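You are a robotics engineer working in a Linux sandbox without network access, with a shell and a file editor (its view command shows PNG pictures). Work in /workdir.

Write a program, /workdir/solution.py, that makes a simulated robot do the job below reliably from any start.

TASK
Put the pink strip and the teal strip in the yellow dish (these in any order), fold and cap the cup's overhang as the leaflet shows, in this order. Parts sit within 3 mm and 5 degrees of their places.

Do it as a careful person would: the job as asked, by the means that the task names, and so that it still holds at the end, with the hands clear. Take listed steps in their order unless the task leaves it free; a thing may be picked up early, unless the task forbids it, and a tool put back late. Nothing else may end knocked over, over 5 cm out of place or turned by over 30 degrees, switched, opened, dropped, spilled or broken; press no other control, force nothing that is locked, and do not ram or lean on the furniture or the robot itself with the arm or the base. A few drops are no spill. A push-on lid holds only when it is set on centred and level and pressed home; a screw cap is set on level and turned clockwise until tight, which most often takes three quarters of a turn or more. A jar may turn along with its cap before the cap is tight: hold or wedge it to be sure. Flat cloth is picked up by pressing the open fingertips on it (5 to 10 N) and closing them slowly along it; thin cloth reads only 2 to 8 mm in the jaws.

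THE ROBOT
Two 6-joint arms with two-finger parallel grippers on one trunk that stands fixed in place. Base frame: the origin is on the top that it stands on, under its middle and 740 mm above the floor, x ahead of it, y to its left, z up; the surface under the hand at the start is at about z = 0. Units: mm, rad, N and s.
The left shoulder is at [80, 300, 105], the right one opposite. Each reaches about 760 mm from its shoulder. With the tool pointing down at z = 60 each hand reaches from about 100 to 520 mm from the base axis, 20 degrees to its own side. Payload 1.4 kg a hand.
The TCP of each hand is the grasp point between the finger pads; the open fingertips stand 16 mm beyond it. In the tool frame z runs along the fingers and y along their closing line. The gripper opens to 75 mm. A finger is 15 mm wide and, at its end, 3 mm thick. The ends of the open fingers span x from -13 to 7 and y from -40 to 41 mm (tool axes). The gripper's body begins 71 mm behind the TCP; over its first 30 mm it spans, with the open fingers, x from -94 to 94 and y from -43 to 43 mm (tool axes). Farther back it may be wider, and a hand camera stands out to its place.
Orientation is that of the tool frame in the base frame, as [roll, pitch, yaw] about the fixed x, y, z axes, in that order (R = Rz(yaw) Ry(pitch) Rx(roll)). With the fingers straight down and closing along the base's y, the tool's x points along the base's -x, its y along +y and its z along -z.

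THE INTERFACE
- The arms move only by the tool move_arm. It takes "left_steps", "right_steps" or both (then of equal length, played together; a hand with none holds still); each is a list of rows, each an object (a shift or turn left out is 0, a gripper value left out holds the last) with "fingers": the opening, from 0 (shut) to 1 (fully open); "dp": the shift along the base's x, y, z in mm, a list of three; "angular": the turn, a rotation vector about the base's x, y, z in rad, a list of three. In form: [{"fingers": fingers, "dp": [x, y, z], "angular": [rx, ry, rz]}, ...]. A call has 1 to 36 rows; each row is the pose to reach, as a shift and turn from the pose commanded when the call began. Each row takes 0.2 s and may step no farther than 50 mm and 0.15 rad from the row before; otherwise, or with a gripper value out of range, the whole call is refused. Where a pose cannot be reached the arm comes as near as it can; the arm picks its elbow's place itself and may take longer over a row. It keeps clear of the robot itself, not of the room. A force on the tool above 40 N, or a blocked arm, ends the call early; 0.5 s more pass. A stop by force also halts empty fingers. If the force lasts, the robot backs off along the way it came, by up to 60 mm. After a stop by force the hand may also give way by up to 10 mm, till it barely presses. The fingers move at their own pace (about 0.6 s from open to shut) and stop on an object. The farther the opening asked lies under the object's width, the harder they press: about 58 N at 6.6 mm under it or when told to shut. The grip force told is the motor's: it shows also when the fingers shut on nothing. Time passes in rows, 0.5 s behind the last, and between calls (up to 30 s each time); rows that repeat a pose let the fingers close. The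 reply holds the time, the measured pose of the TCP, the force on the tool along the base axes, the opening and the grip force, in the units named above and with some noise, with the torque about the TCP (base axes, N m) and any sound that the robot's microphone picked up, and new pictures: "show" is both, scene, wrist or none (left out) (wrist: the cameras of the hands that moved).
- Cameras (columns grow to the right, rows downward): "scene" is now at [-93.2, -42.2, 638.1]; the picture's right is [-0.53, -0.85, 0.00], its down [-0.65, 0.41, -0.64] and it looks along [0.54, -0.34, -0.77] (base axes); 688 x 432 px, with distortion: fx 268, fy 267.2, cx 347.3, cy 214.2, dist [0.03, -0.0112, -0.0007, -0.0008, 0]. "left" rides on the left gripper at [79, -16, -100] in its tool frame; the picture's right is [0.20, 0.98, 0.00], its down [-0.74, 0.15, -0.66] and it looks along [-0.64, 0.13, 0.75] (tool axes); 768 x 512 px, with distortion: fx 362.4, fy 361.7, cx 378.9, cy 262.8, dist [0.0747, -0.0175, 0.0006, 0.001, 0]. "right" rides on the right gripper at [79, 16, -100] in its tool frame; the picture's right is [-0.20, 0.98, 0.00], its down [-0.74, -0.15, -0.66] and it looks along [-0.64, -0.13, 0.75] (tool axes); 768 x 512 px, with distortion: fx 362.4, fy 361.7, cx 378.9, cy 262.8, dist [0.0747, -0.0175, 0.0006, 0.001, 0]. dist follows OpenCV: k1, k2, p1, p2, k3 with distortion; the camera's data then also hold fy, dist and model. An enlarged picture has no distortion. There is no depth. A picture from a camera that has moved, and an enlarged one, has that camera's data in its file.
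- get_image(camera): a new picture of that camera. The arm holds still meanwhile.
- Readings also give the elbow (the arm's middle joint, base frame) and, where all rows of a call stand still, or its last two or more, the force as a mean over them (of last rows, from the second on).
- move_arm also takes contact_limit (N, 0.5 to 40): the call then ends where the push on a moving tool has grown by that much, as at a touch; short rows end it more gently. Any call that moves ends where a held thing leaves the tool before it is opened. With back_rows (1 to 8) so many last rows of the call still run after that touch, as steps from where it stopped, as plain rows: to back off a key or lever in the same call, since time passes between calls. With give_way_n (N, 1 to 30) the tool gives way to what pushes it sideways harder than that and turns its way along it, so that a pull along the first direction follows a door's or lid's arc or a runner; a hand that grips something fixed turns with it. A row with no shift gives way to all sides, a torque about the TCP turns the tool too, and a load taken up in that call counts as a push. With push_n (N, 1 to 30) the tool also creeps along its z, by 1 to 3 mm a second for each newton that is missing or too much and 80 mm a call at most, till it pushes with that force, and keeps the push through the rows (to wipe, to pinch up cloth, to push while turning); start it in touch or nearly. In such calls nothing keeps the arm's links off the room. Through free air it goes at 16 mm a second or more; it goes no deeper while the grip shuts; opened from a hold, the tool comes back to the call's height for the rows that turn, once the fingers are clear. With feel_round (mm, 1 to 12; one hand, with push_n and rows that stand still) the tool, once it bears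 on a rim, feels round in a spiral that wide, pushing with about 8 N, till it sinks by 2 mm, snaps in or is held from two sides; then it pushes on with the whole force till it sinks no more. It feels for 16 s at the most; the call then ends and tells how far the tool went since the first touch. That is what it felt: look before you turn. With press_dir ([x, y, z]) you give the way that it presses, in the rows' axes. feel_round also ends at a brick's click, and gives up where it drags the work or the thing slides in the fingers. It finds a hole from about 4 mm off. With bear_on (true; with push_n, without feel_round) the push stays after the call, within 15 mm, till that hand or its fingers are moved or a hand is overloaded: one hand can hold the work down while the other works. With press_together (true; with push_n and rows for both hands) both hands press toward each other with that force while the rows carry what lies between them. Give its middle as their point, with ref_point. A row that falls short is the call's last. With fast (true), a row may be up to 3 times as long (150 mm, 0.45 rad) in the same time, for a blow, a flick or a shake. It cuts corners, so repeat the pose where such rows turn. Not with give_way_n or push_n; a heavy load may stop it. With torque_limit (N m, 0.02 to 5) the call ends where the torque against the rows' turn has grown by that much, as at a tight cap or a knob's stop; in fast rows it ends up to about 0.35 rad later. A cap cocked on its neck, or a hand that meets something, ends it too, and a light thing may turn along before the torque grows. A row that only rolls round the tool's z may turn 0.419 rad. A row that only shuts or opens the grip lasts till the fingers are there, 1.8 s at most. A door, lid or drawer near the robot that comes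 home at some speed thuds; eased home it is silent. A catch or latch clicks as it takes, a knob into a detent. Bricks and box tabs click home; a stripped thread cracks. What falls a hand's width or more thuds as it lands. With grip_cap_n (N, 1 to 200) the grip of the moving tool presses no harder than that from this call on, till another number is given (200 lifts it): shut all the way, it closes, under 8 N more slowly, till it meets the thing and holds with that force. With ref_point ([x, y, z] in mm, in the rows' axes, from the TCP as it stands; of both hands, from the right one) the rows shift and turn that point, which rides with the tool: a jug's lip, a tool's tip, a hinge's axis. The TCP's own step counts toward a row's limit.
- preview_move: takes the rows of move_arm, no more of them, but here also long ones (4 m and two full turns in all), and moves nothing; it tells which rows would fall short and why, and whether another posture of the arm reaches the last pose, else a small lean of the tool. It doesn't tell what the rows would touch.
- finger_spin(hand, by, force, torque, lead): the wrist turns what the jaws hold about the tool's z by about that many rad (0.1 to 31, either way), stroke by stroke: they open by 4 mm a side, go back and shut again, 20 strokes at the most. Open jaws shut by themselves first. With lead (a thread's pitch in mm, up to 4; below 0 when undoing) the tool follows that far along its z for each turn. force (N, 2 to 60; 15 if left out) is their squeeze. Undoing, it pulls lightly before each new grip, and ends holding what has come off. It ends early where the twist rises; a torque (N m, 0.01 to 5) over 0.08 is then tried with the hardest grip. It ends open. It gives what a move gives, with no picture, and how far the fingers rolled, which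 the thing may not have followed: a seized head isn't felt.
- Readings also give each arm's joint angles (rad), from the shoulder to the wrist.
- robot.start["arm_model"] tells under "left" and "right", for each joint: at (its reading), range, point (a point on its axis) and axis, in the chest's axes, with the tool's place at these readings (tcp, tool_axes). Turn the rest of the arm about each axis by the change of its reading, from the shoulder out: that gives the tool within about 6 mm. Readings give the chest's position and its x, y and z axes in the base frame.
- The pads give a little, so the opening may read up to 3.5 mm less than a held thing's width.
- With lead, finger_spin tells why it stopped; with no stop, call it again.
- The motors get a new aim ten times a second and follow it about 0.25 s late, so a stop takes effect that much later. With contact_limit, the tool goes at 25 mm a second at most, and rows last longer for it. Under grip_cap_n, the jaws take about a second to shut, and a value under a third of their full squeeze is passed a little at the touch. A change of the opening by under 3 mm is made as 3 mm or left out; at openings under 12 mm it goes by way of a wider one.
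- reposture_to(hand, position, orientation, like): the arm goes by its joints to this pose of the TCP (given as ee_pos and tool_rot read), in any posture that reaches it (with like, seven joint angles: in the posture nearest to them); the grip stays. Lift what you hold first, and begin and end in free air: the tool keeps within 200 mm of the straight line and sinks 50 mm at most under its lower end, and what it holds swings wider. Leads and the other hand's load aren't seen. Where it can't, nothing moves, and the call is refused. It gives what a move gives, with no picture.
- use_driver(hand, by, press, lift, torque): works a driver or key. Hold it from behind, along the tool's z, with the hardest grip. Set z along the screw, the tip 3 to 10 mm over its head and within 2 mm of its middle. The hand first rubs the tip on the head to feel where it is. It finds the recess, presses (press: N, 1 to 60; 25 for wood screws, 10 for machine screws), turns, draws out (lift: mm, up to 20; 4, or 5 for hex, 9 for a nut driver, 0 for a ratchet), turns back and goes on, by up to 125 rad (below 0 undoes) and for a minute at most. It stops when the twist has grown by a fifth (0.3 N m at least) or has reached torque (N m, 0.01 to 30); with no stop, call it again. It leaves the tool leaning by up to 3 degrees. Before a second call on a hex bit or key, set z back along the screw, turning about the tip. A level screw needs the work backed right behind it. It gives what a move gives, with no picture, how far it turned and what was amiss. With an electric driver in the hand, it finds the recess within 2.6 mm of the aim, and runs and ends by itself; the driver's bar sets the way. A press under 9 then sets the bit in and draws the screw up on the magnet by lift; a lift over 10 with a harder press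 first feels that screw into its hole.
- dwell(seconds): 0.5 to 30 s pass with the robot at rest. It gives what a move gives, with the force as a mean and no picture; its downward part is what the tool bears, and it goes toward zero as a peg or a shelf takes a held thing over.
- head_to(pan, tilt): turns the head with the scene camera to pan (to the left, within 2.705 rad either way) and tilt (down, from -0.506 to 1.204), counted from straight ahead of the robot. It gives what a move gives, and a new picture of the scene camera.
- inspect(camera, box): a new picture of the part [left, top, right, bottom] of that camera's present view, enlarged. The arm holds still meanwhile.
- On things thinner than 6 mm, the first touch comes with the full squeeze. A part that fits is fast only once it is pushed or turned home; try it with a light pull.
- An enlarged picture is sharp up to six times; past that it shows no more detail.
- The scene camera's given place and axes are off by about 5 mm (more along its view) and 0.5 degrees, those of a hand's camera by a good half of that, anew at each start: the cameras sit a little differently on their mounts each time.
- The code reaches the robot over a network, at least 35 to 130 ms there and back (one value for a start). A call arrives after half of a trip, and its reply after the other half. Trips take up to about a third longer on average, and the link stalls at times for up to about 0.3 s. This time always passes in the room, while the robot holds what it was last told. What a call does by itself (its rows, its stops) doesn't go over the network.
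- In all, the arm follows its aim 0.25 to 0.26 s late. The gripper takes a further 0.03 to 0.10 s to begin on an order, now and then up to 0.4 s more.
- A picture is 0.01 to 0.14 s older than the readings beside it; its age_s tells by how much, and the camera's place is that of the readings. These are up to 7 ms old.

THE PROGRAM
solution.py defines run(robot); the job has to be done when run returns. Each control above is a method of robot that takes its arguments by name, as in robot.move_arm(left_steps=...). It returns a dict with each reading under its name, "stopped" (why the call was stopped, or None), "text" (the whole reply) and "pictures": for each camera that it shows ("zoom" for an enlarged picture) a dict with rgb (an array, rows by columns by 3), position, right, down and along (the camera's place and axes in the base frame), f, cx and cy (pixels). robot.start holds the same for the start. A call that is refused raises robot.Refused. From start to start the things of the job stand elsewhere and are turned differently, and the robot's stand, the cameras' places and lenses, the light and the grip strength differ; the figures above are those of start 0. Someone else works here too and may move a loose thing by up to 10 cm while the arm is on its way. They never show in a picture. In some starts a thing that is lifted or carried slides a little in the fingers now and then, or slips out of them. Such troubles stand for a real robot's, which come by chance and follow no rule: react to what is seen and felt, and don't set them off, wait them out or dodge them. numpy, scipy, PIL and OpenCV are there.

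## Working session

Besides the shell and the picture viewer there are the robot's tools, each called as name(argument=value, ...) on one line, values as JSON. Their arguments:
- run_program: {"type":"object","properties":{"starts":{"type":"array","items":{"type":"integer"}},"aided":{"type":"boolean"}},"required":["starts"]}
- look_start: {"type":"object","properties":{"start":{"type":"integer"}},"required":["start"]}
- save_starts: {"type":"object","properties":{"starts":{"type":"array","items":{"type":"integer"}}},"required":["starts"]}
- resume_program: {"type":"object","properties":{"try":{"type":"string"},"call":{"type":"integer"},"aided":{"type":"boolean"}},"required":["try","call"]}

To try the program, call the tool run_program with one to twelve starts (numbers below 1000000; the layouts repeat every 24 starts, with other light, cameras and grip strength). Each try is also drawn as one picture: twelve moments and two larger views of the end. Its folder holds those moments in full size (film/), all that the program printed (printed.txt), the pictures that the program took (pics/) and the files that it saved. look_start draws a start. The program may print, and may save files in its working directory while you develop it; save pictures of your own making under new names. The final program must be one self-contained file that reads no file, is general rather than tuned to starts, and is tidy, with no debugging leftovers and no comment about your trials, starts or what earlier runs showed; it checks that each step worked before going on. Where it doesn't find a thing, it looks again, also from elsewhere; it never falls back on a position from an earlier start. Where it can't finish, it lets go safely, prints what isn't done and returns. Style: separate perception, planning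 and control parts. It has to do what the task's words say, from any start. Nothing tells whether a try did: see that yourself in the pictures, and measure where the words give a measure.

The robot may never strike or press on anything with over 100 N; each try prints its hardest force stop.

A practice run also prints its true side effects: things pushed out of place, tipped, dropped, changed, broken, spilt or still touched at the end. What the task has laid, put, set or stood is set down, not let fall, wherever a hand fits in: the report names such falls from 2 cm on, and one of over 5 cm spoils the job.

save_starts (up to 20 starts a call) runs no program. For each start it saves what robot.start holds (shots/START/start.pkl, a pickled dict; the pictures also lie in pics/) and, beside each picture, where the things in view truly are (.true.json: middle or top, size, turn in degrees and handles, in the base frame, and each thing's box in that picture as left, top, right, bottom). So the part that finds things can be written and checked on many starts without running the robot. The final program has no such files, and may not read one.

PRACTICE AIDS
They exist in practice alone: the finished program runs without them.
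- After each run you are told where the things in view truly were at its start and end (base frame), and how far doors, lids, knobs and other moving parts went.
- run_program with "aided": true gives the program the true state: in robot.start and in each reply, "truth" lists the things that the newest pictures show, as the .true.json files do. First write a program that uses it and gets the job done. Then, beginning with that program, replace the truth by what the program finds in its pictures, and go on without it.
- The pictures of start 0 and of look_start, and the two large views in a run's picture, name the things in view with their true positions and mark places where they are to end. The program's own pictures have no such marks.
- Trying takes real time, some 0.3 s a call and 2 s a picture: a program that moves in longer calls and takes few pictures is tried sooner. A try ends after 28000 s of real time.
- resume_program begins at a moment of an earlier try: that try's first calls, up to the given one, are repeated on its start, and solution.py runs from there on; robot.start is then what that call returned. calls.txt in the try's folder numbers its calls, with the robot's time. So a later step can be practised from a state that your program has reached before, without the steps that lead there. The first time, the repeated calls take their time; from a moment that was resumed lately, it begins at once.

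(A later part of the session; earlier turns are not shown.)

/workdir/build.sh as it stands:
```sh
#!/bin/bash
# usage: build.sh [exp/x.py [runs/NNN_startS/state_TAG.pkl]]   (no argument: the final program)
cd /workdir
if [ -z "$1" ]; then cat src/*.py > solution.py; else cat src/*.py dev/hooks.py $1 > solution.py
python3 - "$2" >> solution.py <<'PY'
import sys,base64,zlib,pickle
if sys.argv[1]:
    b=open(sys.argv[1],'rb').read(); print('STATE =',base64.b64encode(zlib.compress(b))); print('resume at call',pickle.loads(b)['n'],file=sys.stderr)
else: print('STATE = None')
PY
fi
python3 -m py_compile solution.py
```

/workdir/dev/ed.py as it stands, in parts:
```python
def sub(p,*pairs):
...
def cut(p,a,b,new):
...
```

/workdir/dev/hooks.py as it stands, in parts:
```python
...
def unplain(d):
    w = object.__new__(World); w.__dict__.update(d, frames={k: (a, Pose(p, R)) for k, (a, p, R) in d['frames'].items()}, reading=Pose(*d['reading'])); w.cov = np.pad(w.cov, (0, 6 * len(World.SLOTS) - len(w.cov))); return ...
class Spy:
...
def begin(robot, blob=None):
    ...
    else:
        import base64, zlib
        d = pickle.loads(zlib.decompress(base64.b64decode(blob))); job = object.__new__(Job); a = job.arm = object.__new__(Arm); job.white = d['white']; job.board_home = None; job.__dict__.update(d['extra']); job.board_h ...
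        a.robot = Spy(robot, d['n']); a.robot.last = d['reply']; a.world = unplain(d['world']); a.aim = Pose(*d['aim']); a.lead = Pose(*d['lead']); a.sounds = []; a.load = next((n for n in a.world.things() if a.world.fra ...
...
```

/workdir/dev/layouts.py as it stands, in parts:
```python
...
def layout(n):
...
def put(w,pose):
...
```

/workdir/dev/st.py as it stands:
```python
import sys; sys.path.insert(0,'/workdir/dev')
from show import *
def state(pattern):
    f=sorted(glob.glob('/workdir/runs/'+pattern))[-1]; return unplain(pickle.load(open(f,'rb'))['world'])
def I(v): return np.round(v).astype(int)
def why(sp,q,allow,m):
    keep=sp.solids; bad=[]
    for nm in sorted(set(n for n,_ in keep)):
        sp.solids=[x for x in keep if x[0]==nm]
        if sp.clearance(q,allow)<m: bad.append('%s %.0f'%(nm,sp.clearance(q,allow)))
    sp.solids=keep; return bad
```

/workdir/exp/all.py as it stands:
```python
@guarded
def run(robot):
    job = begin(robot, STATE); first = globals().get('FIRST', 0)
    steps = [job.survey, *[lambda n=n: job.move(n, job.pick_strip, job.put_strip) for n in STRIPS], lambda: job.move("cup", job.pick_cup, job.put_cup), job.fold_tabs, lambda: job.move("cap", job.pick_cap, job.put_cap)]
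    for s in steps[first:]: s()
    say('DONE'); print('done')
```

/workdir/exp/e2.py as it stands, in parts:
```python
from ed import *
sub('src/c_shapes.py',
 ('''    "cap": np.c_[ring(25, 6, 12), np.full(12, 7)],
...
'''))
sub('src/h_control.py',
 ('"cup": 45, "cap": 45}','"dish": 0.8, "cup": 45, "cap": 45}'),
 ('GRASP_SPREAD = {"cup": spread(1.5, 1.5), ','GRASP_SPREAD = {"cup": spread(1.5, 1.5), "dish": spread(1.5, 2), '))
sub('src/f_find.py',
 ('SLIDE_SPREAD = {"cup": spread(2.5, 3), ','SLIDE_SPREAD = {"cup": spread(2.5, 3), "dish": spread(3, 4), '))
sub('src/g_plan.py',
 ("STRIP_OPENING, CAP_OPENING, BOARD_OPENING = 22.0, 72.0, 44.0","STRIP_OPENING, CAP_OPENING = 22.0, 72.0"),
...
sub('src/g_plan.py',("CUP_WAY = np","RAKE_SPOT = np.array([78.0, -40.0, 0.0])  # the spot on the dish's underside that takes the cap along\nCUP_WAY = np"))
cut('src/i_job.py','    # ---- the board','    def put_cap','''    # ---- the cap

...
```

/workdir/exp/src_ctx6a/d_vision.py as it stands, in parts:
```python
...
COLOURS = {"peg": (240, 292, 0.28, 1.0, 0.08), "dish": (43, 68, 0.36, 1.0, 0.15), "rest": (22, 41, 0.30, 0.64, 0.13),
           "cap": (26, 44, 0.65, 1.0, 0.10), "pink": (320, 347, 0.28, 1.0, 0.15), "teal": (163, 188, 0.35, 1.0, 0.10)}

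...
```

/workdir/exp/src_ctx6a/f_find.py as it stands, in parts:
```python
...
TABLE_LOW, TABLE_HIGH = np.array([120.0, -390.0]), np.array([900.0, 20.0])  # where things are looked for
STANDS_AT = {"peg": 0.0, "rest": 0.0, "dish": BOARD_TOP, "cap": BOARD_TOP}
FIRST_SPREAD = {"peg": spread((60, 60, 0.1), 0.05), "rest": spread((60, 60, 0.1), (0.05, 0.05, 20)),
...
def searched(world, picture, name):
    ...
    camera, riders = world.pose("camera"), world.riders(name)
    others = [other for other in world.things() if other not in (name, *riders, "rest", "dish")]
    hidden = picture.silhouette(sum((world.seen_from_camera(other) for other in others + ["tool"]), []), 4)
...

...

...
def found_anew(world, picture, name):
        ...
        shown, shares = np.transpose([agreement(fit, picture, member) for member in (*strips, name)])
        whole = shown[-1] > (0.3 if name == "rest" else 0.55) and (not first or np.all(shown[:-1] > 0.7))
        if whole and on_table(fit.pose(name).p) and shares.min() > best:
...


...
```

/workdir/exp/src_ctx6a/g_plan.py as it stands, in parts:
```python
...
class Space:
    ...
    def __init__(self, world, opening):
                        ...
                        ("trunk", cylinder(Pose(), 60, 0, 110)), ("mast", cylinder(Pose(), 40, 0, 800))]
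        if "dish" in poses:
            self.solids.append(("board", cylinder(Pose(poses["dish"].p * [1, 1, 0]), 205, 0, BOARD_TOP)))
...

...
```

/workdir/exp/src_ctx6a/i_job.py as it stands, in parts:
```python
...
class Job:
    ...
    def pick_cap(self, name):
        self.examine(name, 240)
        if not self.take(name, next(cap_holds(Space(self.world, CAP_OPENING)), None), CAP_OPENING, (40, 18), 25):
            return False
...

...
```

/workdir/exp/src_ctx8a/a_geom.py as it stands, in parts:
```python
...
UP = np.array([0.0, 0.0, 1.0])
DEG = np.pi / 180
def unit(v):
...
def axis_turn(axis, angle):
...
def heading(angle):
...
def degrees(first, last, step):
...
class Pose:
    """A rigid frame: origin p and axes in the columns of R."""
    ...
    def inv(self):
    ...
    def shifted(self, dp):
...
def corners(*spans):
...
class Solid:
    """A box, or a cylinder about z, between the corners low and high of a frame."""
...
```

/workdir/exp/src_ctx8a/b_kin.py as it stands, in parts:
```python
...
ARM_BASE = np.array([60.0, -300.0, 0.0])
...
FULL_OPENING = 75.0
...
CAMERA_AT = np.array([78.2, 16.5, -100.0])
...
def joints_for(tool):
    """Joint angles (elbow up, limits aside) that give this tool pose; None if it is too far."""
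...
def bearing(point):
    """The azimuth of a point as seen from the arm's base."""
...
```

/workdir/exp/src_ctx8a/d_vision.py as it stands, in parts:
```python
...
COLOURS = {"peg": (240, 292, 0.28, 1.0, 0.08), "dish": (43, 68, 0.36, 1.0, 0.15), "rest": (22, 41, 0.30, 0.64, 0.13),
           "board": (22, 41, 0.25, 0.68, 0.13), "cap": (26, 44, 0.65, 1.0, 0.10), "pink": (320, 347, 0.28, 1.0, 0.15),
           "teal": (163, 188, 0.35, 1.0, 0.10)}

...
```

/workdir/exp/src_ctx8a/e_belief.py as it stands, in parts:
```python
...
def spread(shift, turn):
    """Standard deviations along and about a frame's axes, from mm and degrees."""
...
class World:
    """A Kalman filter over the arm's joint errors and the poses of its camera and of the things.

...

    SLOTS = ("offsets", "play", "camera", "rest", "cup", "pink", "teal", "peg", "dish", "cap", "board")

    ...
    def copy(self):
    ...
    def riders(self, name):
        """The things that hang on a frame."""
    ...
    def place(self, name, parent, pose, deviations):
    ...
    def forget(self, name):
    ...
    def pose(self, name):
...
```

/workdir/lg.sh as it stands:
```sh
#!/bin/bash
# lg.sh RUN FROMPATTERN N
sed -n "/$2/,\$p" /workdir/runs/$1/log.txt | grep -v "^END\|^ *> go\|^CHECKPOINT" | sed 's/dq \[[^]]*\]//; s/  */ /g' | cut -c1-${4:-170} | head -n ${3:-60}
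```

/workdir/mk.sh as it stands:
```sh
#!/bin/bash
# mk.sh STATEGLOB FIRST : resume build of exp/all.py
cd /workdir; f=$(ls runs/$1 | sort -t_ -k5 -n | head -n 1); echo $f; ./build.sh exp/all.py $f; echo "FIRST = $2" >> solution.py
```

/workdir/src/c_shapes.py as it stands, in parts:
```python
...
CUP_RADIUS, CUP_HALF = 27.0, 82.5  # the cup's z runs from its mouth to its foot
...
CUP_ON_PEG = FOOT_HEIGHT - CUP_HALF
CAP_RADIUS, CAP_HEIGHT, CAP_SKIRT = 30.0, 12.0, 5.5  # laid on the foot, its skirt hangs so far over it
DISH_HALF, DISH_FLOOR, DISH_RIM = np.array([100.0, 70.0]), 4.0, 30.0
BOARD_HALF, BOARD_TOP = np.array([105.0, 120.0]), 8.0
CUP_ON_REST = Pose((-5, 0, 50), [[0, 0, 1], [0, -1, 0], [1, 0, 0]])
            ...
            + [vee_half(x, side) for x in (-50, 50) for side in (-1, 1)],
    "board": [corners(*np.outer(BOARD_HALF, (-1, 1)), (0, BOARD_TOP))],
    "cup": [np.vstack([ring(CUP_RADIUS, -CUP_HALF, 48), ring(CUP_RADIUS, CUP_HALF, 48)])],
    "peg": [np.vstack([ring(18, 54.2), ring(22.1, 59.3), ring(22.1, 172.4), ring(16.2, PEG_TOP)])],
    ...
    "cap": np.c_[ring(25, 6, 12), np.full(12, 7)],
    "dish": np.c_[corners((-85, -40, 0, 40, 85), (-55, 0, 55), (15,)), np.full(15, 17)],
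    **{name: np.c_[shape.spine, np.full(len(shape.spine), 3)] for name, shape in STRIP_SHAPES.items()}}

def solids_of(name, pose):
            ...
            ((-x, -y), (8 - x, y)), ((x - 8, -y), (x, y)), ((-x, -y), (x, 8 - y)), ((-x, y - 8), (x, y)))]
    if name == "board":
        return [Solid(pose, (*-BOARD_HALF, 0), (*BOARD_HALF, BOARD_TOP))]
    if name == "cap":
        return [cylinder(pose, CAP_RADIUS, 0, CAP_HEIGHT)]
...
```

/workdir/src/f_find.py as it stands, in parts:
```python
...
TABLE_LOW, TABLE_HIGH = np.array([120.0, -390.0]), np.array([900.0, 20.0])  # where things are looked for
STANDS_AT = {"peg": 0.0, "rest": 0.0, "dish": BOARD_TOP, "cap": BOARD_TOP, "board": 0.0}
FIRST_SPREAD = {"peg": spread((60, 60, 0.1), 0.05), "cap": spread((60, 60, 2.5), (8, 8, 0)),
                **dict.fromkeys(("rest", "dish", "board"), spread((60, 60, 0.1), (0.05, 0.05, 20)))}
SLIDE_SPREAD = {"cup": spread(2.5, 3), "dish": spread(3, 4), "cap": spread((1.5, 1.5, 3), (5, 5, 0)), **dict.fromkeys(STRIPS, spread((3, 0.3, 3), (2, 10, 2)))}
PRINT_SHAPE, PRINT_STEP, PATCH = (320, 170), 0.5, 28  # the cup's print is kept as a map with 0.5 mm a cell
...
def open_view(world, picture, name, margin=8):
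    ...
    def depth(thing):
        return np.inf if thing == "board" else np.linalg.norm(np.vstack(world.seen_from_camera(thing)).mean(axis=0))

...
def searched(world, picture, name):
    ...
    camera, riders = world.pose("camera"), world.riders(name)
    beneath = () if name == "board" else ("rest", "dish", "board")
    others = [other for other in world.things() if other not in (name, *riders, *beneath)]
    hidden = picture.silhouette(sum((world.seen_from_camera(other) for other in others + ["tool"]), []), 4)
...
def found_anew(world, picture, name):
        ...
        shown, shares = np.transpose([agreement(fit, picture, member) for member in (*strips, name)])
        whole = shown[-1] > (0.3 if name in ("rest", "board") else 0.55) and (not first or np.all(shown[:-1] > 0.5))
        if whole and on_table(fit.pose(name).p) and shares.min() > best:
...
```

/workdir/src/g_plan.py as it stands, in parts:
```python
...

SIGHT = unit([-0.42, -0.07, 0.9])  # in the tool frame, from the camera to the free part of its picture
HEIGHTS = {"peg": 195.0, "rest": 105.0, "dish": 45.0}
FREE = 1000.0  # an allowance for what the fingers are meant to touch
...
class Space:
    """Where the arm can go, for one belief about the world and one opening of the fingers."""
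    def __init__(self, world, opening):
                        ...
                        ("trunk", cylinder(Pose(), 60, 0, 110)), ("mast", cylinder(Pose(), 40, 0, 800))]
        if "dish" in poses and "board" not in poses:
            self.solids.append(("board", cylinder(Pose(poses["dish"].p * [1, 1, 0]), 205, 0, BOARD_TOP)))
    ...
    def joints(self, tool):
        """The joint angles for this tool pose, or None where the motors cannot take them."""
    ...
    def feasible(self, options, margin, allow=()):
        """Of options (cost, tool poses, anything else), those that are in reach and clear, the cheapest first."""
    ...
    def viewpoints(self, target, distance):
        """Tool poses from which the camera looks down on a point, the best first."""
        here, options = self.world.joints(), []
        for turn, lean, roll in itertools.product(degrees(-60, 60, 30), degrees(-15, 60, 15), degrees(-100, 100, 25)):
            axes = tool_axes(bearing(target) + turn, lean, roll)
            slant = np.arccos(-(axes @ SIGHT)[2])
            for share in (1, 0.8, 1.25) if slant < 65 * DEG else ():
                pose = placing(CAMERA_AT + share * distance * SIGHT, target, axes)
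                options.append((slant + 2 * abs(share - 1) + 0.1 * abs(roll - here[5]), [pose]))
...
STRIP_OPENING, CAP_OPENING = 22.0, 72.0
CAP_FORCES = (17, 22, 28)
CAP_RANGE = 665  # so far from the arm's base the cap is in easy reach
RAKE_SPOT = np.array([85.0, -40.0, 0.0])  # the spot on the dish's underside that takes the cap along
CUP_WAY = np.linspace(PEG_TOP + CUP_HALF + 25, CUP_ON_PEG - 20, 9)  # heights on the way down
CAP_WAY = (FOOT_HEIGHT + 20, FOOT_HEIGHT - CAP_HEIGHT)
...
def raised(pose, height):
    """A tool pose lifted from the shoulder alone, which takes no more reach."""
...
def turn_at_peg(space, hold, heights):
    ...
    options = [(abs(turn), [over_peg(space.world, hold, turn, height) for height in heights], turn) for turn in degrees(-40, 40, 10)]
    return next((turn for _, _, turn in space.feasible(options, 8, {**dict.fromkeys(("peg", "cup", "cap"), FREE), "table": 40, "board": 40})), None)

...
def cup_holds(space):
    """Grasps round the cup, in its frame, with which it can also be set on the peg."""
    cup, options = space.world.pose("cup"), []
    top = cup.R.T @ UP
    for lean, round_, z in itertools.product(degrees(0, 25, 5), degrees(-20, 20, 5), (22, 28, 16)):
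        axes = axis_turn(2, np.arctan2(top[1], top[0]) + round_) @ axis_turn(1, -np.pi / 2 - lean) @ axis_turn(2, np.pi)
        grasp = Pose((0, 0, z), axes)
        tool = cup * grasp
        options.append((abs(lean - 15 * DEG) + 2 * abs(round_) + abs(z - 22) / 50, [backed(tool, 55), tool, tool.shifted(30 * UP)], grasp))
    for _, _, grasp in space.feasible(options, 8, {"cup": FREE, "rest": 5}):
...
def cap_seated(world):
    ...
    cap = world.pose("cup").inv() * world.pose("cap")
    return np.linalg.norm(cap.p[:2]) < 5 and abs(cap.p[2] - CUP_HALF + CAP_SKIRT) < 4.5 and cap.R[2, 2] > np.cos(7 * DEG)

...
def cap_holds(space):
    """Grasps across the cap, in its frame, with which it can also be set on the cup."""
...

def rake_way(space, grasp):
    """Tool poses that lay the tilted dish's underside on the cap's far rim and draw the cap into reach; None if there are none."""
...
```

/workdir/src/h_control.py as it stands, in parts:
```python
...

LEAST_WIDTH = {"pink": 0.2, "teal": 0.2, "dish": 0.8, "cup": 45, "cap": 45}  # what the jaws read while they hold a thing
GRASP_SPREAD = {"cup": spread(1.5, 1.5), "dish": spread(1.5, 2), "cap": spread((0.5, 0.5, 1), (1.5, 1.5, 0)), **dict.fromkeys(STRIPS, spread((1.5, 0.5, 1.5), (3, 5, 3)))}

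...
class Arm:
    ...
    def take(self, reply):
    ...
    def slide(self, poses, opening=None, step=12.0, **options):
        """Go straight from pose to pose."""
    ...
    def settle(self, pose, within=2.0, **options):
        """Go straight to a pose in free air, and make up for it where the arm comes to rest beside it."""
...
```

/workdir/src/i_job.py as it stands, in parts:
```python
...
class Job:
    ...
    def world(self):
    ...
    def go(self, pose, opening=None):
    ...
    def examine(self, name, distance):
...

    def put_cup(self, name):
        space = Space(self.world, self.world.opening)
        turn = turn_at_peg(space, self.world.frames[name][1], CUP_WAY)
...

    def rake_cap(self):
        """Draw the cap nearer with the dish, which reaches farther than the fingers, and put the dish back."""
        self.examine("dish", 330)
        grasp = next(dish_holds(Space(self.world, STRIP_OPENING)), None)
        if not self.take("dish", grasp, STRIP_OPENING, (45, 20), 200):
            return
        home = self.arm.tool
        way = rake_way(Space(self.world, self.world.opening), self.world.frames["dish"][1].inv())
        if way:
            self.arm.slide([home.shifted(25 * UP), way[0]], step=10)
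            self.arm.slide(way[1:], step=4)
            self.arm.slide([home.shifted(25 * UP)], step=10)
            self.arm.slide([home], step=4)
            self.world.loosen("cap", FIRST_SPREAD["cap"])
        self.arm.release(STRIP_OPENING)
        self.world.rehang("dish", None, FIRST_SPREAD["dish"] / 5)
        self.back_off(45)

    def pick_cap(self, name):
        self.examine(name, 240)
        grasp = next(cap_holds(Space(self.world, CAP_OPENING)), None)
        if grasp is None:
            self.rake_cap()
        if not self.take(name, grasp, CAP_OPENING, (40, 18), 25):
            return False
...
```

```bash
cd /workdir && export PYTHONPATH=$PYTHONPATH:dev && cp -r src exp/src_ctx9a && cat dev/ed.py && python3 - <<'E'
from ed import *
G='src/g_plan.py'
sub(G,('''SIGHT = unit([-0.42, -0.07, 0.9])  # in the tool frame, from the camera to the free part of its picture
''','''# In the tool frame, from the camera to the free part of its picture: with empty fingers, and past a held cup.
SIGHT, SIGHT_PAST_CUP = unit([[-0.42, -0.07, 0.9], [-0.42, 0.33, 0.85]])
'''),
('if "dish" in poses and "board" not in poses:','if "dish" in poses:'),
('''        here, options = self.world.joints(), []
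''','''        here, options = self.world.joints(), []
        sight = SIGHT_PAST_CUP if "cup" in self.world.riders("tool") else SIGHT
'''),
('(axes @ SIGHT)','(axes @ sight)'),('distance * SIGHT,','distance * sight,'),
('''CAP_RANGE = 665  # so far from the arm's base the cap is in easy reach
RAKE_SPOT = np.array([85.0, -40.0, 0.0])  # the spot on the dish's underside that takes the cap along
''','''CAP_RANGE = 672  # so far from the arm's base the fingers can take the cap
'''),
('''    """Grasps round the cup, in its frame, with which it can also be set on the peg."""
    cup, options = space.world.pose("cup"), []
    top = cup.R.T @ UP
    for lean, round_, z in itertools.product(degrees(0, 25, 5), degrees(-20, 20, 5), (22, 28, 16)):
''','''    """Grasps round the cup, in its frame, with which it can also be set on the peg. They lie near its foot if it has to serve as a rake."""
    cup, options = space.world.pose("cup"), []
    top = cup.R.T @ UP
    middle = np.array([0, 0, 22]) if cap_spare_reach(space.world) > 15 else 60 * UP + 4 * top
    for lean, round_, z in itertools.product(degrees(0, 25, 5), degrees(-20, 20, 5), (0, 6, -6)):
'''),
('grasp = Pose((0, 0, z), axes)','grasp = Pose(middle + z * UP, axes)'),('abs(z - 22) / 50','abs(z) / 50'))
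s=open(G).read(); s=s[:s.index('def rake_way')]+'''def cap_spare_reach(world):
    return CAP_RANGE - np.linalg.norm((world.pose("cap").p - ARM_BASE)[:2])


def rake_way(space, deeper):
    """Tool poses that lower the held cup's mouth behind the cap and draw the cap into reach, and the cap's shift; None if there are none."""
    cap, hold, options = space.world.pose("cap").p, space.world.frames["cup"][1], []
    along = space.world.pose("dish").R[:, 0]
    shift = (cap_spare_reach(space.world) - 25) * along
    facing = hold.R.T @ UP
    upright = Pose((CUP_RADIUS, 0, CUP_HALF), axis_turn(2, -np.arctan2(facing[1], facing[0])))  # it stands on the near point of its rim
    for turn, tilt, gap in itertools.product(degrees(-10, 10, 5), degrees(0, 35, 5), (18, 13, 8)):
        ahead = bearing(cap) + turn
        mouth = np.r_[cap[:2], BOARD_TOP - deeper] + (CAP_RADIUS + CUP_RADIUS + gap) * along
        tool = Pose(mouth - CUP_RADIUS * heading(ahead), axis_turn(2, ahead) @ axis_turn(1, -tilt)) * upright * hold.inv()
        if joints_for(tool) is not None:
            end = tool.shifted(shift - gap * along)
            options.append((2 * abs(turn) + tilt - gap / 20, [raised(tool, 45), tool, end, raised(end.shifted(10 * along), 45)]))
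    return next(((way, shift) for _, way in space.feasible(options, 8, dict.fromkeys(("cap", "board", "table"), FREE))), None)
'''
open(G,'w').write(s)
sub('src/h_control.py',(' "dish": 0.8,',''),(' "dish": spread(1.5, 2),',''))
sub('src/c_shapes.py',('''    "dish": np.c_[corners((-85, -40, 0, 40, 85), (-55, 0, 55), (15,)), np.full(15, 17)],
''',''),('''    "board": [corners(*np.outer(BOARD_HALF, (-1, 1)), (0, BOARD_TOP))],
''',''),('''    if name == "board":
        return [Solid(pose, (*-BOARD_HALF, 0), (*BOARD_HALF, BOARD_TOP))]
''',''),('BOARD_HALF, BOARD_TOP = np.array([105.0, 120.0]), 8.0','BOARD_TOP = 8.0  # the dish and the cap stand on a board'))
sub('src/d_vision.py',('''"board": (22, 41, 0.25, 0.68, 0.13), "cap": (26, 44, 0.65, 1.0, 0.10), "pink": (320, 347, 0.28, 1.0, 0.15),
           "teal"''','''"cap": (26, 44, 0.65, 1.0, 0.10), "pink": (320, 347, 0.28, 1.0, 0.15), "teal"'''))
sub('src/e_belief.py',(', "cap", "board")',', "cap")'))
sub('src/f_find.py',(', "cap": BOARD_TOP, "board": 0.0}',', "cap": BOARD_TOP}'),('("rest", "dish", "board"), spread','("rest", "dish"), spread'),(' "dish": spread(3, 4),',''),
('return np.inf if thing == "board" else np.linalg','return np.linalg'),('''    beneath = () if name == "board" else ("rest", "dish", "board")
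''',''),('(name, *riders, *beneath)','(name, *riders, "rest", "dish")'),('0.3 if name in ("rest", "board")','0.3 if name == "rest"'))
J='src/i_job.py'
cut(J,'    def rake_cap','    def pick_cap','')
sub(J,('''        grasp = next(cap_holds(Space(self.world, CAP_OPENING)), None)
        if grasp is None:
            self.rake_cap()
        if not self.take(name, grasp, CAP_OPENING''','''        if not self.take(name, next(cap_holds(Space(self.world, CAP_OPENING)), None), CAP_OPENING'''),
('''    def put_cup(self, name):
''','''    def rake_cap(self):
        """While the cap lies too far for the fingers, draw it nearer with the mouth of the held cup."""
        for deeper in (1, 4, 7):
            if cap_spare_reach(self.world) > 15:
                return
            self.examine("cap", 280)
            plan = rake_way(Space(self.world, self.world.opening), deeper) if cap_spare_reach(self.world) < 0 else None
            if plan is None:
                return
            way, shift = plan
            if self.go(way[0]):
                self.arm.settle(way[0])
                self.arm.slide(way[1:], step=5)
                self.world.place("cap", None, self.world.pose("cap").shifted(shift), FIRST_SPREAD["cap"] / [4, 4, 1, 1, 1, 1])
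                self.examine("cap", 280)

    def put_cup(self, name):
        self.rake_cap()
'''))
sub('dev/hooks.py',("w.cov = np.pad(w.cov, (0, 6 * len(World.SLOTS) - len(w.cov)))","w.cov = w.cov[:60, :60].copy()"),("job.board_home = None; job.__dict__.update(d['extra']); job.board_home = job.board_home and Pose(*job.board_home)","job.__dict__.update(d['extra'])"))
E
grep -n "board" src/*.py | cut -c1-140; ls runs/035_start20/*.pkl runs/035_start8/*.pkl runs/035_start17/*.pkl; grep -n "board\|w.cov\|pad" dev/show.py dev/pe.py dev/load.py | cut -c1-200
```

```text
def sub(p,*pairs):
    p='/workdir/'+p; s=open(p).read()
    for a,b in pairs:
        assert s.count(a)>=1,(p,a); s=s.replace(a,b)
    open(p,'w').write(s)
def cut(p,a,b,new):
    p='/workdir/'+p; s=open(p).read(); i=s.index(a); j=s.index(b,i) if b else len(s); open(p,'w').write(s[:i]+new+s[j:])
src/c_shapes.py:12:BOARD_TOP = 8.0  # the dish and the cap stand on a board
src/g_plan.py:36:            self.solids.append(("board", cylinder(Pose(poses["dish"].p * [1, 1, 0]), 205, 0, BOARD_TOP)))
src/g_plan.py:171:    tool = space.best(seeds, faults, 4, {"board": 4})
src/g_plan.py:197:    return next((turn for _, _, turn in space.feasible(options, 8, {**dict.fromkeys(("peg", "cup", "cap"), FREE), "table":
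src/g_plan.py:269:    for _, _, grasp in space.feasible(options, 2, {"cap": FREE, "board": 9, "table": 2}):
src/g_plan.py:292:    return next(((way, shift) for _, way in space.feasible(options, 8, dict.fromkeys(("cap", "board", "table"), FREE))), N
runs/035_start17/shots.pkl
runs/035_start17/state_fold_tabs__103.pkl
runs/035_start17/state_pick_cap_cap_128.pkl
runs/035_start17/state_pick_cap_cap_142.pkl
runs/035_start17/state_pick_cap_cap_156.pkl
runs/035_start17/state_pick_cap_cap_170.pkl
runs/035_start17/state_pick_cap_cap_174.pkl
runs/035_start17/state_pick_cap_cap_188.pkl
runs/035_start17/state_pick_cap_cap_192.pkl
runs/035_start17/state_pick_cap_cap_206.pkl
runs/035_start17/state_pick_cup_cup_77.pkl
runs/035_start17/state_pick_strip_pink_31.pkl
runs/035_start17/state_pick_strip_teal_53.pkl
runs/035_start17/state_put_cup_cup_93.pkl
runs/035_start17/state_put_strip_pink_44.pkl
runs/035_start17/state_put_strip_teal_67.pkl
runs/035_start20/shots.pkl
runs/035_start20/state_fold_tabs__80.pkl
runs/035_start20/state_pick_cap_cap_105.pkl
runs/035_start20/state_pick_cap_cap_116.pkl
runs/035_start20/state_pick_cap_cap_139.pkl
runs/035_start20/state_pick_cap_cap_149.pkl
runs/035_start20/state_pick_cap_cap_159.pkl
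runs/035_start20/state_pick_cap_cap_169.pkl
runs/035_start20/state_pick_cap_cap_173.pkl
runs/035_start20/state_pick_cap_cap_181.pkl
runs/035_start20/state_pick_cup_cup_56.pkl
runs/035_start20/state_pick_strip_pink_12.pkl
runs/035_start20/state_pick_strip_teal_34.pkl
runs/035_start20/state_put_cap_cap_130.pkl
runs/035_start20/state_put_cup_cup_70.pkl
runs/035_start20/state_put_strip_pink_25.pkl
runs/035_start20/state_put_strip_teal_47.pkl
runs/035_start8/shots.pkl
runs/035_start8/state_fold_tabs__83.pkl
runs/035_start8/state_pick_cap_cap_108.pkl
runs/035_start8/state_pick_cap_cap_119.pkl
runs/035_start8/state_pick_cap_cap_123.pkl
runs/035_start8/state_pick_cap_cap_127.pkl
runs/035_start8/state_pick_cap_cap_131.pkl
runs/035_start8/state_pick_cap_cap_135.pkl
runs/035_start8/state_pick_cap_cap_151.pkl
runs/035_start8/state_pick_cap_cap_166.pkl
runs/035_start8/state_pick_cup_cup_59.pkl
runs/035_start8/state_pick_strip_pink_11.pkl
runs/035_start8/state_pick_strip_teal_34.pkl
runs/035_start8/state_put_cup_cup_73.pkl
runs/035_start8/state_put_strip_pink_25.pkl
runs/035_start8/state_put_strip_teal_49.pkl
dev/show.py:4:    w = object.__new__(World); w.__dict__.update(d, frames={k: (a, Pose(p, R)) for k, (a, p, R) in d['frames'].items()}, reading=Pose(*d['reading'])); w.cov = np.pad(w.cov, (0, 6 * len(W
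```

```bash
cd /workdir && export PYTHONPATH=$PYTHONPATH:dev && sed -i 's/w.cov = np.pad(w.cov, (0, 6 \* len(World.SLOTS) - len(w.cov)))/w.cov = w.cov[:60, :60].copy()/' dev/show.py && head -5 dev/pe.py | cut -c1-200 && cat > exp/t_cuprake2.py <<'E'
from layouts import *
from st import why
for n in range(24):
    w=layout(n)
    if cap_spare_reach(w)>15: continue
    w.forget('pink'); w.forget('teal'); t0=time.time()
    g=next(cup_holds(Space(w,FULL_OPENING)),None)
    if g is None: print(n,'no grasp'); continue
    put(w,w.pose('cup')*g); w.place('cup','tool',g.inv(),np.zeros(6)); w.opening=53; sp=Space(w,53); t1=time.time()
    plan=rake_way(sp,1); t2=time.time()
    vp=next(sp.viewpoints(w.pose('cap').p,280),None)
    o=''
    if plan:
        way,shift=plan; c=way[1]*g.inv(); o='tilt %.0f gap %.0f q2 %.2f shift %.0f'%(np.arccos(c.R[2,2])/DEG, np.linalg.norm((c((0,0,-82.5))-w.pose('cap').p)[:2])-57, joints_for(way[1])[2],np.linalg.norm(shift))
        w2=w.copy(); w2.place('cap',None,w.pose('cap').shifted(shift),np.zeros(6)); w2.place('cup',None,Pose(w.pose('peg').p+CUP_ON_PEG*UP),np.zeros(6))
        h=next(cap_holds(Space(w2,CAP_OPENING)),None); o+=' caphold %s'%(h is not None and I(np.arccos(-h.R[2,2])/DEG))
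    print(n,I(cap_spare_reach(w)),I(g.p),'lean',I(np.arcsin(-g.R[2,2])/DEG),o,'view',vp is not None and (I(np.linalg.norm(vp(CAMERA_AT)-w.pose('cap').p)),I(np.arccos(unit(vp(CAMERA_AT)-w.pose('cap').p)[2])/DEG)),'t %.1f %.1f'%(t1-t0,t2-t1))
E
./build.sh exp/all.py; python3 exp/t_cuprake2.py
```

```text
import sys; sys.path.insert(0,'/workdir/dev')
from load import *
g=G(); globals().update(g)
np.set_printoptions(precision=1, suppress=True, linewidth=200)
NAMES={'rest':'wooden cup rest','peg':'purple cup peg','dish':'yellow dish','cap':'gold foot cap','cup':'slim cup'}
3 -17 [ 4  0 60] lean 10 tilt 5 gap 18 q2 0.77 shift 42 caphold 44 view (np.int64(280), np.int64(40)) t 0.1 0.1
4 -2 [ 4  0 60] lean 5 tilt 0 gap 18 q2 0.73 shift 27 caphold 44 view (np.int64(280), np.int64(40)) t 0.1 0.1
8 -73 [ 4  0 60] lean 5 tilt 20 gap 16 q2 0.70 shift 98 caphold 44 view (np.int64(280), np.int64(40)) t 0.1 0.1
9 -72 [ 4  0 60] lean 10 tilt 20 gap 16 q2 0.71 shift 97 caphold 44 view (np.int64(280), np.int64(40)) t 0.1 0.1
11 -29 [ 4  0 60] lean 5 tilt 5 gap 18 q2 0.67 shift 54 caphold 44 view (np.int64(280), np.int64(40)) t 0.1 0.1
12 -23 [ 4  0 60] lean 5 tilt 5 gap 18 q2 0.73 shift 48 caphold 44 view (np.int64(280), np.int64(40)) t 0.1 0.1
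13 -32 [ 4  0 60] lean 5 tilt 10 gap 18 q2 0.86 shift 57 caphold 44 view (np.int64(280), np.int64(40)) t 0.1 0.1
16 -24 [ 4  0 60] lean 5 tilt 5 gap 18 q2 0.73 shift 49 caphold 44 view (np.int64(280), np.int64(40)) t 0.1 0.1
17 -49 [ 4  0 60] lean 15 tilt 15 gap 17 q2 0.71 shift 74 caphold 44 view (np.int64(280), np.int64(40)) t 0.1 0.1
19 -17 [ 4  0 60] lean 0 tilt 0 gap 18 q2 0.69 shift 42 caphold 44 view (np.int64(280), np.int64(40)) t 0.1 0.1
20 -84 [ 4  0 60] lean 5 tilt 25 gap 16 q2 0.71 shift 109 caphold 44 view (np.int64(280), np.int64(40)) t 0.1 0.1
23 -17 [ 4  0 60] lean 5 tilt 5 gap 18 q2 0.88 shift 42 caphold 44 view (np.int64(280), np.int64(40)) t 0.1 0.1
```

```bash
cd /workdir && ./mk.sh '035_start20/state_pick_cup_cup_56.pkl' 3
```

```text
runs/035_start20/state_pick_cup_cup_56.pklresume at call 56
```

resume_program(try="035_start20", call=56, aided=true)

```text
start 20: the program ran to its end; ended at 323 s after 86 calls; force stops 0; side effects: none; picture: runs/045_start20/film.png
truly, at the start (base frame, mm): pink strip middle [266.0, -182.0, 84.0], turned 15.0 degrees; dish top [788.0, -146.0, 12.0], turned -11.0 degrees; teal strip middle [262.0, -150.0, 82.0], turned -152.0 degrees; purple cup peg middle [523.0, -107.0, 91.0], turned 67.0 degrees; slim cup middle [259.0, -171.0, 50.0], turned -68.0 degrees; gold foot cap middle [816.0, -275.0, 14.0], turned 150.0 degrees; fifth vinyl tab middle [345.0, -147.0, 73.0], turned to -4.0 degrees (shut 90.0, open 0.0); fourth vinyl tab middle [337.0, -129.0, 73.0], turned to -4.0 degrees (shut 90.0, open 0.0); wooden cup rest middle [264.0, -169.0, 23.0], turned 22.0 degrees; leaflet middle [461.0, 144.0, 133.0], turned -10.0 degrees; small pine board middle [779.0, -191.0, 4.0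], turned -11.0 degrees; yellow dish middle [788.0, -146.0, 23.0], turned -11.0 degrees
truly, at the end (base frame, mm): pink strip middle [792.0, -138.0, 15.0], turned -41.0 degrees; dish top [788.0, -146.0, 12.0], turned -11.0 degrees; teal strip middle [748.0, -140.0, 23.0], turned 115.0 degrees; purple cup peg middle [523.0, -108.0, 91.0], turned 67.0 degrees; slim cup middle [523.0, -107.0, 113.0], turned -66.0 degrees; gold foot cap middle [523.0, -107.0, 195.0], turned 177.0 degrees; leaflet middle [461.0, 144.0, 133.0], turned -10.0 degrees; yellow dish middle [788.0, -146.0, 23.0], turned -11.0 degrees; wooden cup rest middle [264.0, -168.0, 23.0], turned 22.0 degrees; small pine board middle [779.0, -191.0, 4.0], turned -11.0 degrees
truly, parts that move: fifth vinyl tab turns from 90 (shut) to 0 (open) degrees: -4 at the start, -4 to 90 on the way, 90 at the end; fourth vinyl tab turns from 90 (shut) to 0 (open) degrees: -4 at the start, -4 to 90 on the way, 90 at the end; third vinyl tab turns from 90 (shut) to 0 (open) degrees: -4 at the start, -4 to 90 on the way, 90 at the end; second vinyl tab turns from 90 (shut) to 0 (open) degrees: -4 at the start, -4 to 90 on the way, 90 at the end; sixth vinyl tab turns from 90 (shut) to 0 (open) degrees: -4 at the start, -4 to 90 on the way, 90 at the end; seventh vinyl tab turns from 90 (shut) to 0 (open) degrees: -4 at the start, -4 to 90 on the way, 90 at the end; eighth vinyl tab turns from 90 (shut) to 0 (open) degrees: -4 at the start, -4 to 90 on the way, 90 at the end; first vinyl tab turns from 90 (shut) to 0 (open) degrees: -4 at the start, -4 to 90 on the way, 90 at the end
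done
```

```bash
cd /workdir && ./lg.sh 045_start20 "pick_cup" 62 150
```

```text
 > pick_cup cup
 > examine rest 270
 #57 t120 r36 p [ 213.7 -105. 155.1] w 13.7/0 F [1. 1. 2.] off [-0.6 1.1 0.7] 
 #58 t121 r3 p [ 197.7 -122.3 147.4] w 13.7/0 F [1. 1. 1.] off [0.6 0.4 0.2] 
 pic 1 #59 peg(3.8,0.8)[-4. 0.] cap(4.5,0.9)[-1. 1. -1.] rest(3.7,0.8)[-4. 1.] cup(3.1,0.7)[-4. 1. 0.] 
 > take cup 75.0 200
 > reach cup 75.0
 #60 t127 r24 p [ 319.9 -143. 108. ] w 74.5/0 F [-2. -0. -0.] off [-0.8 -0.5 -0.7] 
 pic 2 #61 rest(1.4,0.2)[-4. 1.] cup(1.4,0.2)[-4. 1. 0.] 
 #62 t129 r2 p [ 318.3 -143.1 106.8] w 74.5/0 F [-3. -1. -1.] off [ 0.3 -0.5 -0.9] 
 pic 3 #63 rest(0.8,0.1)[-4. 1.] cup(0.7,0.1)[-4. 1. 0.] 
 #64 t131 r6 p [ 313.6 -143.2 78.9] w 74.5/0 F [1. 0. 1.] off [-1.3 0.1 0.9] 
 pic 4 #65 rest(0.9,0.2)[-4. 1.] cup(0.7,0.2)[-4. 1. 0.] 
 #66 t133 r6 p [ 313.7 -144.2 54.5] w 74.5/0 F [1. 0. 2.] off [ 0.4 -0.3 1.5] 
 pic 5 #67 cup(0.5,0.2)[-4. 1. 0.] 
 #68 t136 r4 p [ 313.9 -144.5 54.1] w 53.4/54 F [-3. -1. 0.] off [ 0.6 -0.6 1.1] 
 #69 t138 r6 p [ 321.4 -140.5 87.2] w 53.4/54 F [-1. -0. -4.] off [ 2.6 1.9 -1.4] 
 pic 6 #70 cup(0.9,0.4)[-5. 0. 1.] 
 > put_cup cup
 > rake_cap
 > examine cap 280
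 #71 t146 r33 p [ 754.7 -292. 184.1] w 53.4/54 F [-7. 0. -4.] off [-3.4 -0.2 -7.8] 
 pic 7 #72 cap(8.1,0.8)[-3. 1. -0.] cup(0.4,0.2)[-3. 2. -1.] 
 #73 t152 r25 p [ 831.9 -294.4 198.9] w 53.4/54 F [-6. 0. -1.] off [ 2. 0.8 -13. ] 
 #74 t153 r2 p [ 827.5 -291.6 203.1] w 53.4/54 F [ 8. -1. -2.] off [ 2.3 0.3 -14.6] 
 #75 t154 r2 p [ 826.8 -291.1 203.8] w 53.4/54 F [ 9. 0. -3.] off [ 2. 0.3 -14.9] 
 #76 t162 r36 p [ 706.9 -267. 164.3] w 53.4/54 F [ 5. 0. -3.] off [ 0.1 -0.1 -13.9] 
 #77 t164 r9 p [ 713.7 -269. 202.8] w 53.4/54 F [-1. 0. -3.] off [ 2.6 -0.1 -13.2] 
 > examine cap 280
 #78 t172 r34 p [ 692.3 -271.6 208.9] w 53.4/54 F [-6. -1. -4.] off [-4.4 0. -6. ] 
 pic 8 #79 cap(9.7,1.2)[-5. -2. -0.] cup(1.9,1.7)[-5. -0. -1.] 
 #80 t176 r15 p [ 518.6 -153.6 335.6] w 53.4/54 F [-4. -2. -7.] off [ -3.8 -1.7 -10.1] 
 pic 9 #81 peg(2.2,0.3)[-3. 0.] cup(0.6,0.6)[-3. -0. 1.] 
 #82 t182 r22 p [ 519.4 -109. 358. ] w 53.4/54 F [-0. -0. 0.] off [ -1.3 -0.8 -10.1] 
 pic 10 #83 cup(1.2,1.8)[-5. -3. -0.] 
 #84 t184 r2 p [ 518.9 -109. 356.8] w 53.4/54 F [ 2. 1. -0.] off [ -0.2 -1.2 -12.5] 
 #85 t185 r2 p [ 517. -107.9 359.3] w 53.4/54 F [ 2. 0. -2.] off [ -0.6 -0.3 -12. ] 
 #86 t193 r25 p [ 517.1 -107.3 182.9] w 53.4/53 F [-4. -1. -0.] off [-0.3 0.4 7.3] | stopped in row 24 (right hand): the force on the tool changed by 
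 pic 11 #87 
 #88 t195 r4 p [ 517.7 -107.3 182.6] w 74.5/0 F [-0. 0. 0.] off [ 0.6 0. -0.3] 
 > back_off 70
 #89 t197 r7 p [ 453.6 -135.6 181.1] w 74.5/0 F [-2. 0. 2.] off [ 0.4 -1.3 -1.3] 
 pic 12 #90 cup(1.8,0.3)[-4. 0. 0.] 
> fold_tabs
 #91 t205 r32 p [ 503.2 -116.2 253.7] w 0.0/41 F [-1. -1. -2.] off [-0.1 -1.1 -0.7] 
 > fold_tab 0.39269908169872414 0
 #92 t207 r4 p [ 493. -136.8 237.1] w 0.0/41 F [4. 2. 1.] off [-0.2 -1.3 -2.1] 
 pic 13 #93 dish(3.9,0.4) cap(1.6,1.0)[-3. 1. 1.] cup(1.7,1.5)[-2. -0. 0.] 
 #94 t213 r25 p [ 508.5 -121. 238.3] w 0.0/41 F [-3. -1. -2.] off [ 0.9 -0.5 -0.3] | heard: click
 > fold_tab 1.9634954084936207 0
 #95 t214 r5 p [ 548.3 -134.5 239. ] w 0.0/41 F [-4. -1. -3.] off [ 0.7 -0.9 -0.1] 
 pic 14 #96 dish(2.7,0.3)[-3. 2.] cap(2.7,0.4)[-4. 1. 1.] 
 #97 t221 r25 p [ 533.6 -121.2 237.8] w 0.0/40 F [-3. -2. -3.] off [ 1. -0.9 -0.5] | heard: click
 > fold_tab 3.5342917352885173 0
 #98 t222 r5 p [545.7 -80.7 237.6] w 0.0/42 F [-3. -2. -3.] off [ 0.2 -0.6 -1.5] 
 pic 15 #99 
 #100 t228 r25 p [531. -96.1 238.1] w 0.0/42 F [-3. -1. -2.] off [-0.4 -0.8 -1.1] | heard: click
 > fold_tab 5.105088062083414 0
 #101 t230 r5 p [491.5 -82.7 236.5] w 0.0/42 F [3. 2. 2.] off [-0.1 -0.9 -2.8] 
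 pic 16 #102 dish(2.8,0.3) cap(2.0,0.5)[-3. 1. 0.] cup(2.0,0.6)[-1. 0. 0.] 
 #103 t236 r25 p [505.8 -94.2 237. ] w 0.0/41 F [-3. -1. -2.] off [-0.6 0.3 -0.9] | heard: click
 > fold_tab 1.1780972450961724 0
```

View /workdir/runs/045_start20/film.png

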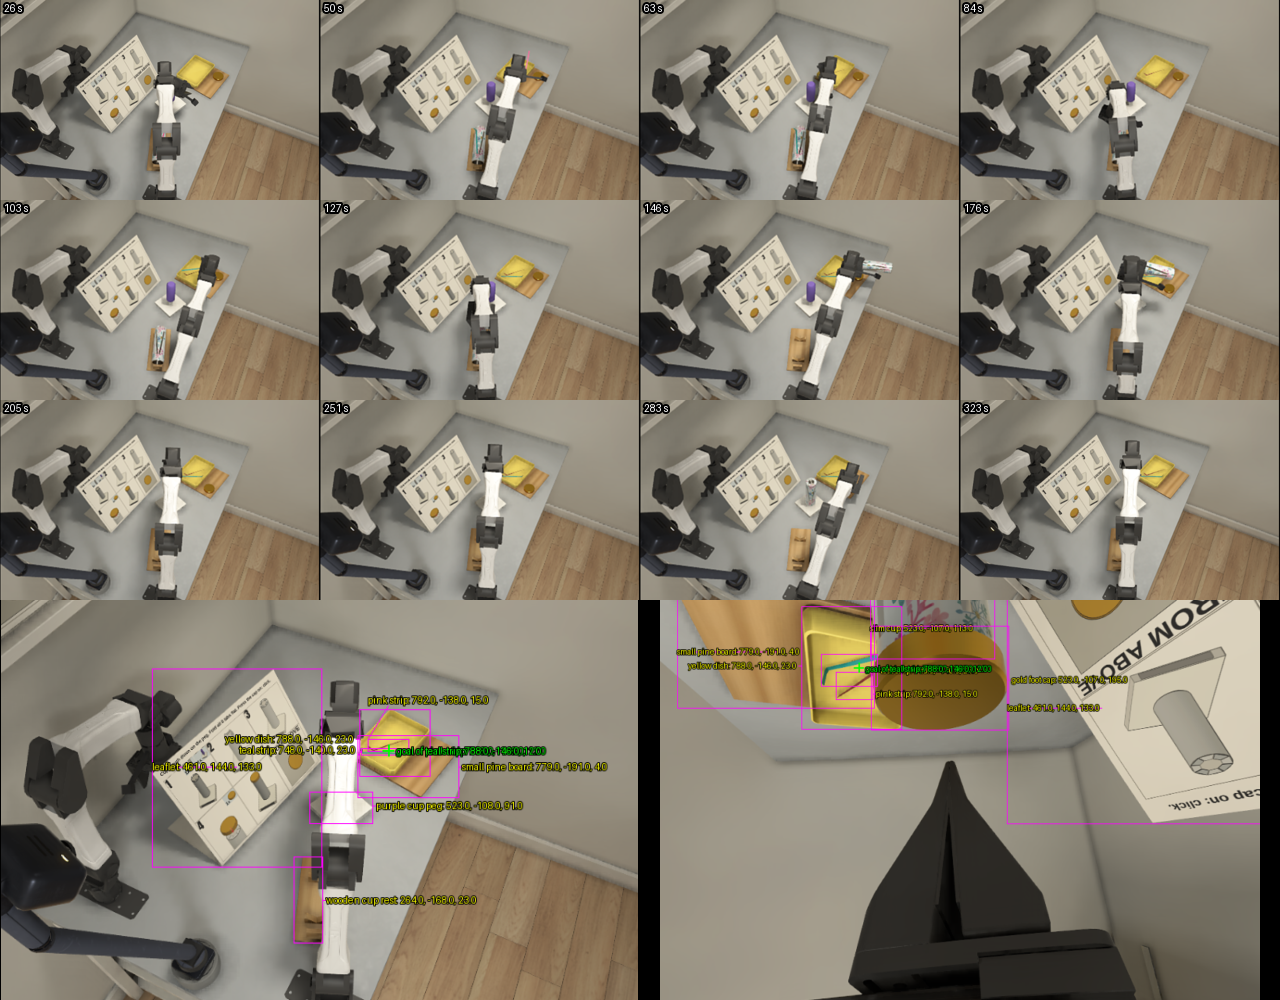

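```bash
cd /workdir && ./build.sh exp/all.py && cp -r src exp/src_ctx9b
```

```text
(no output)
```

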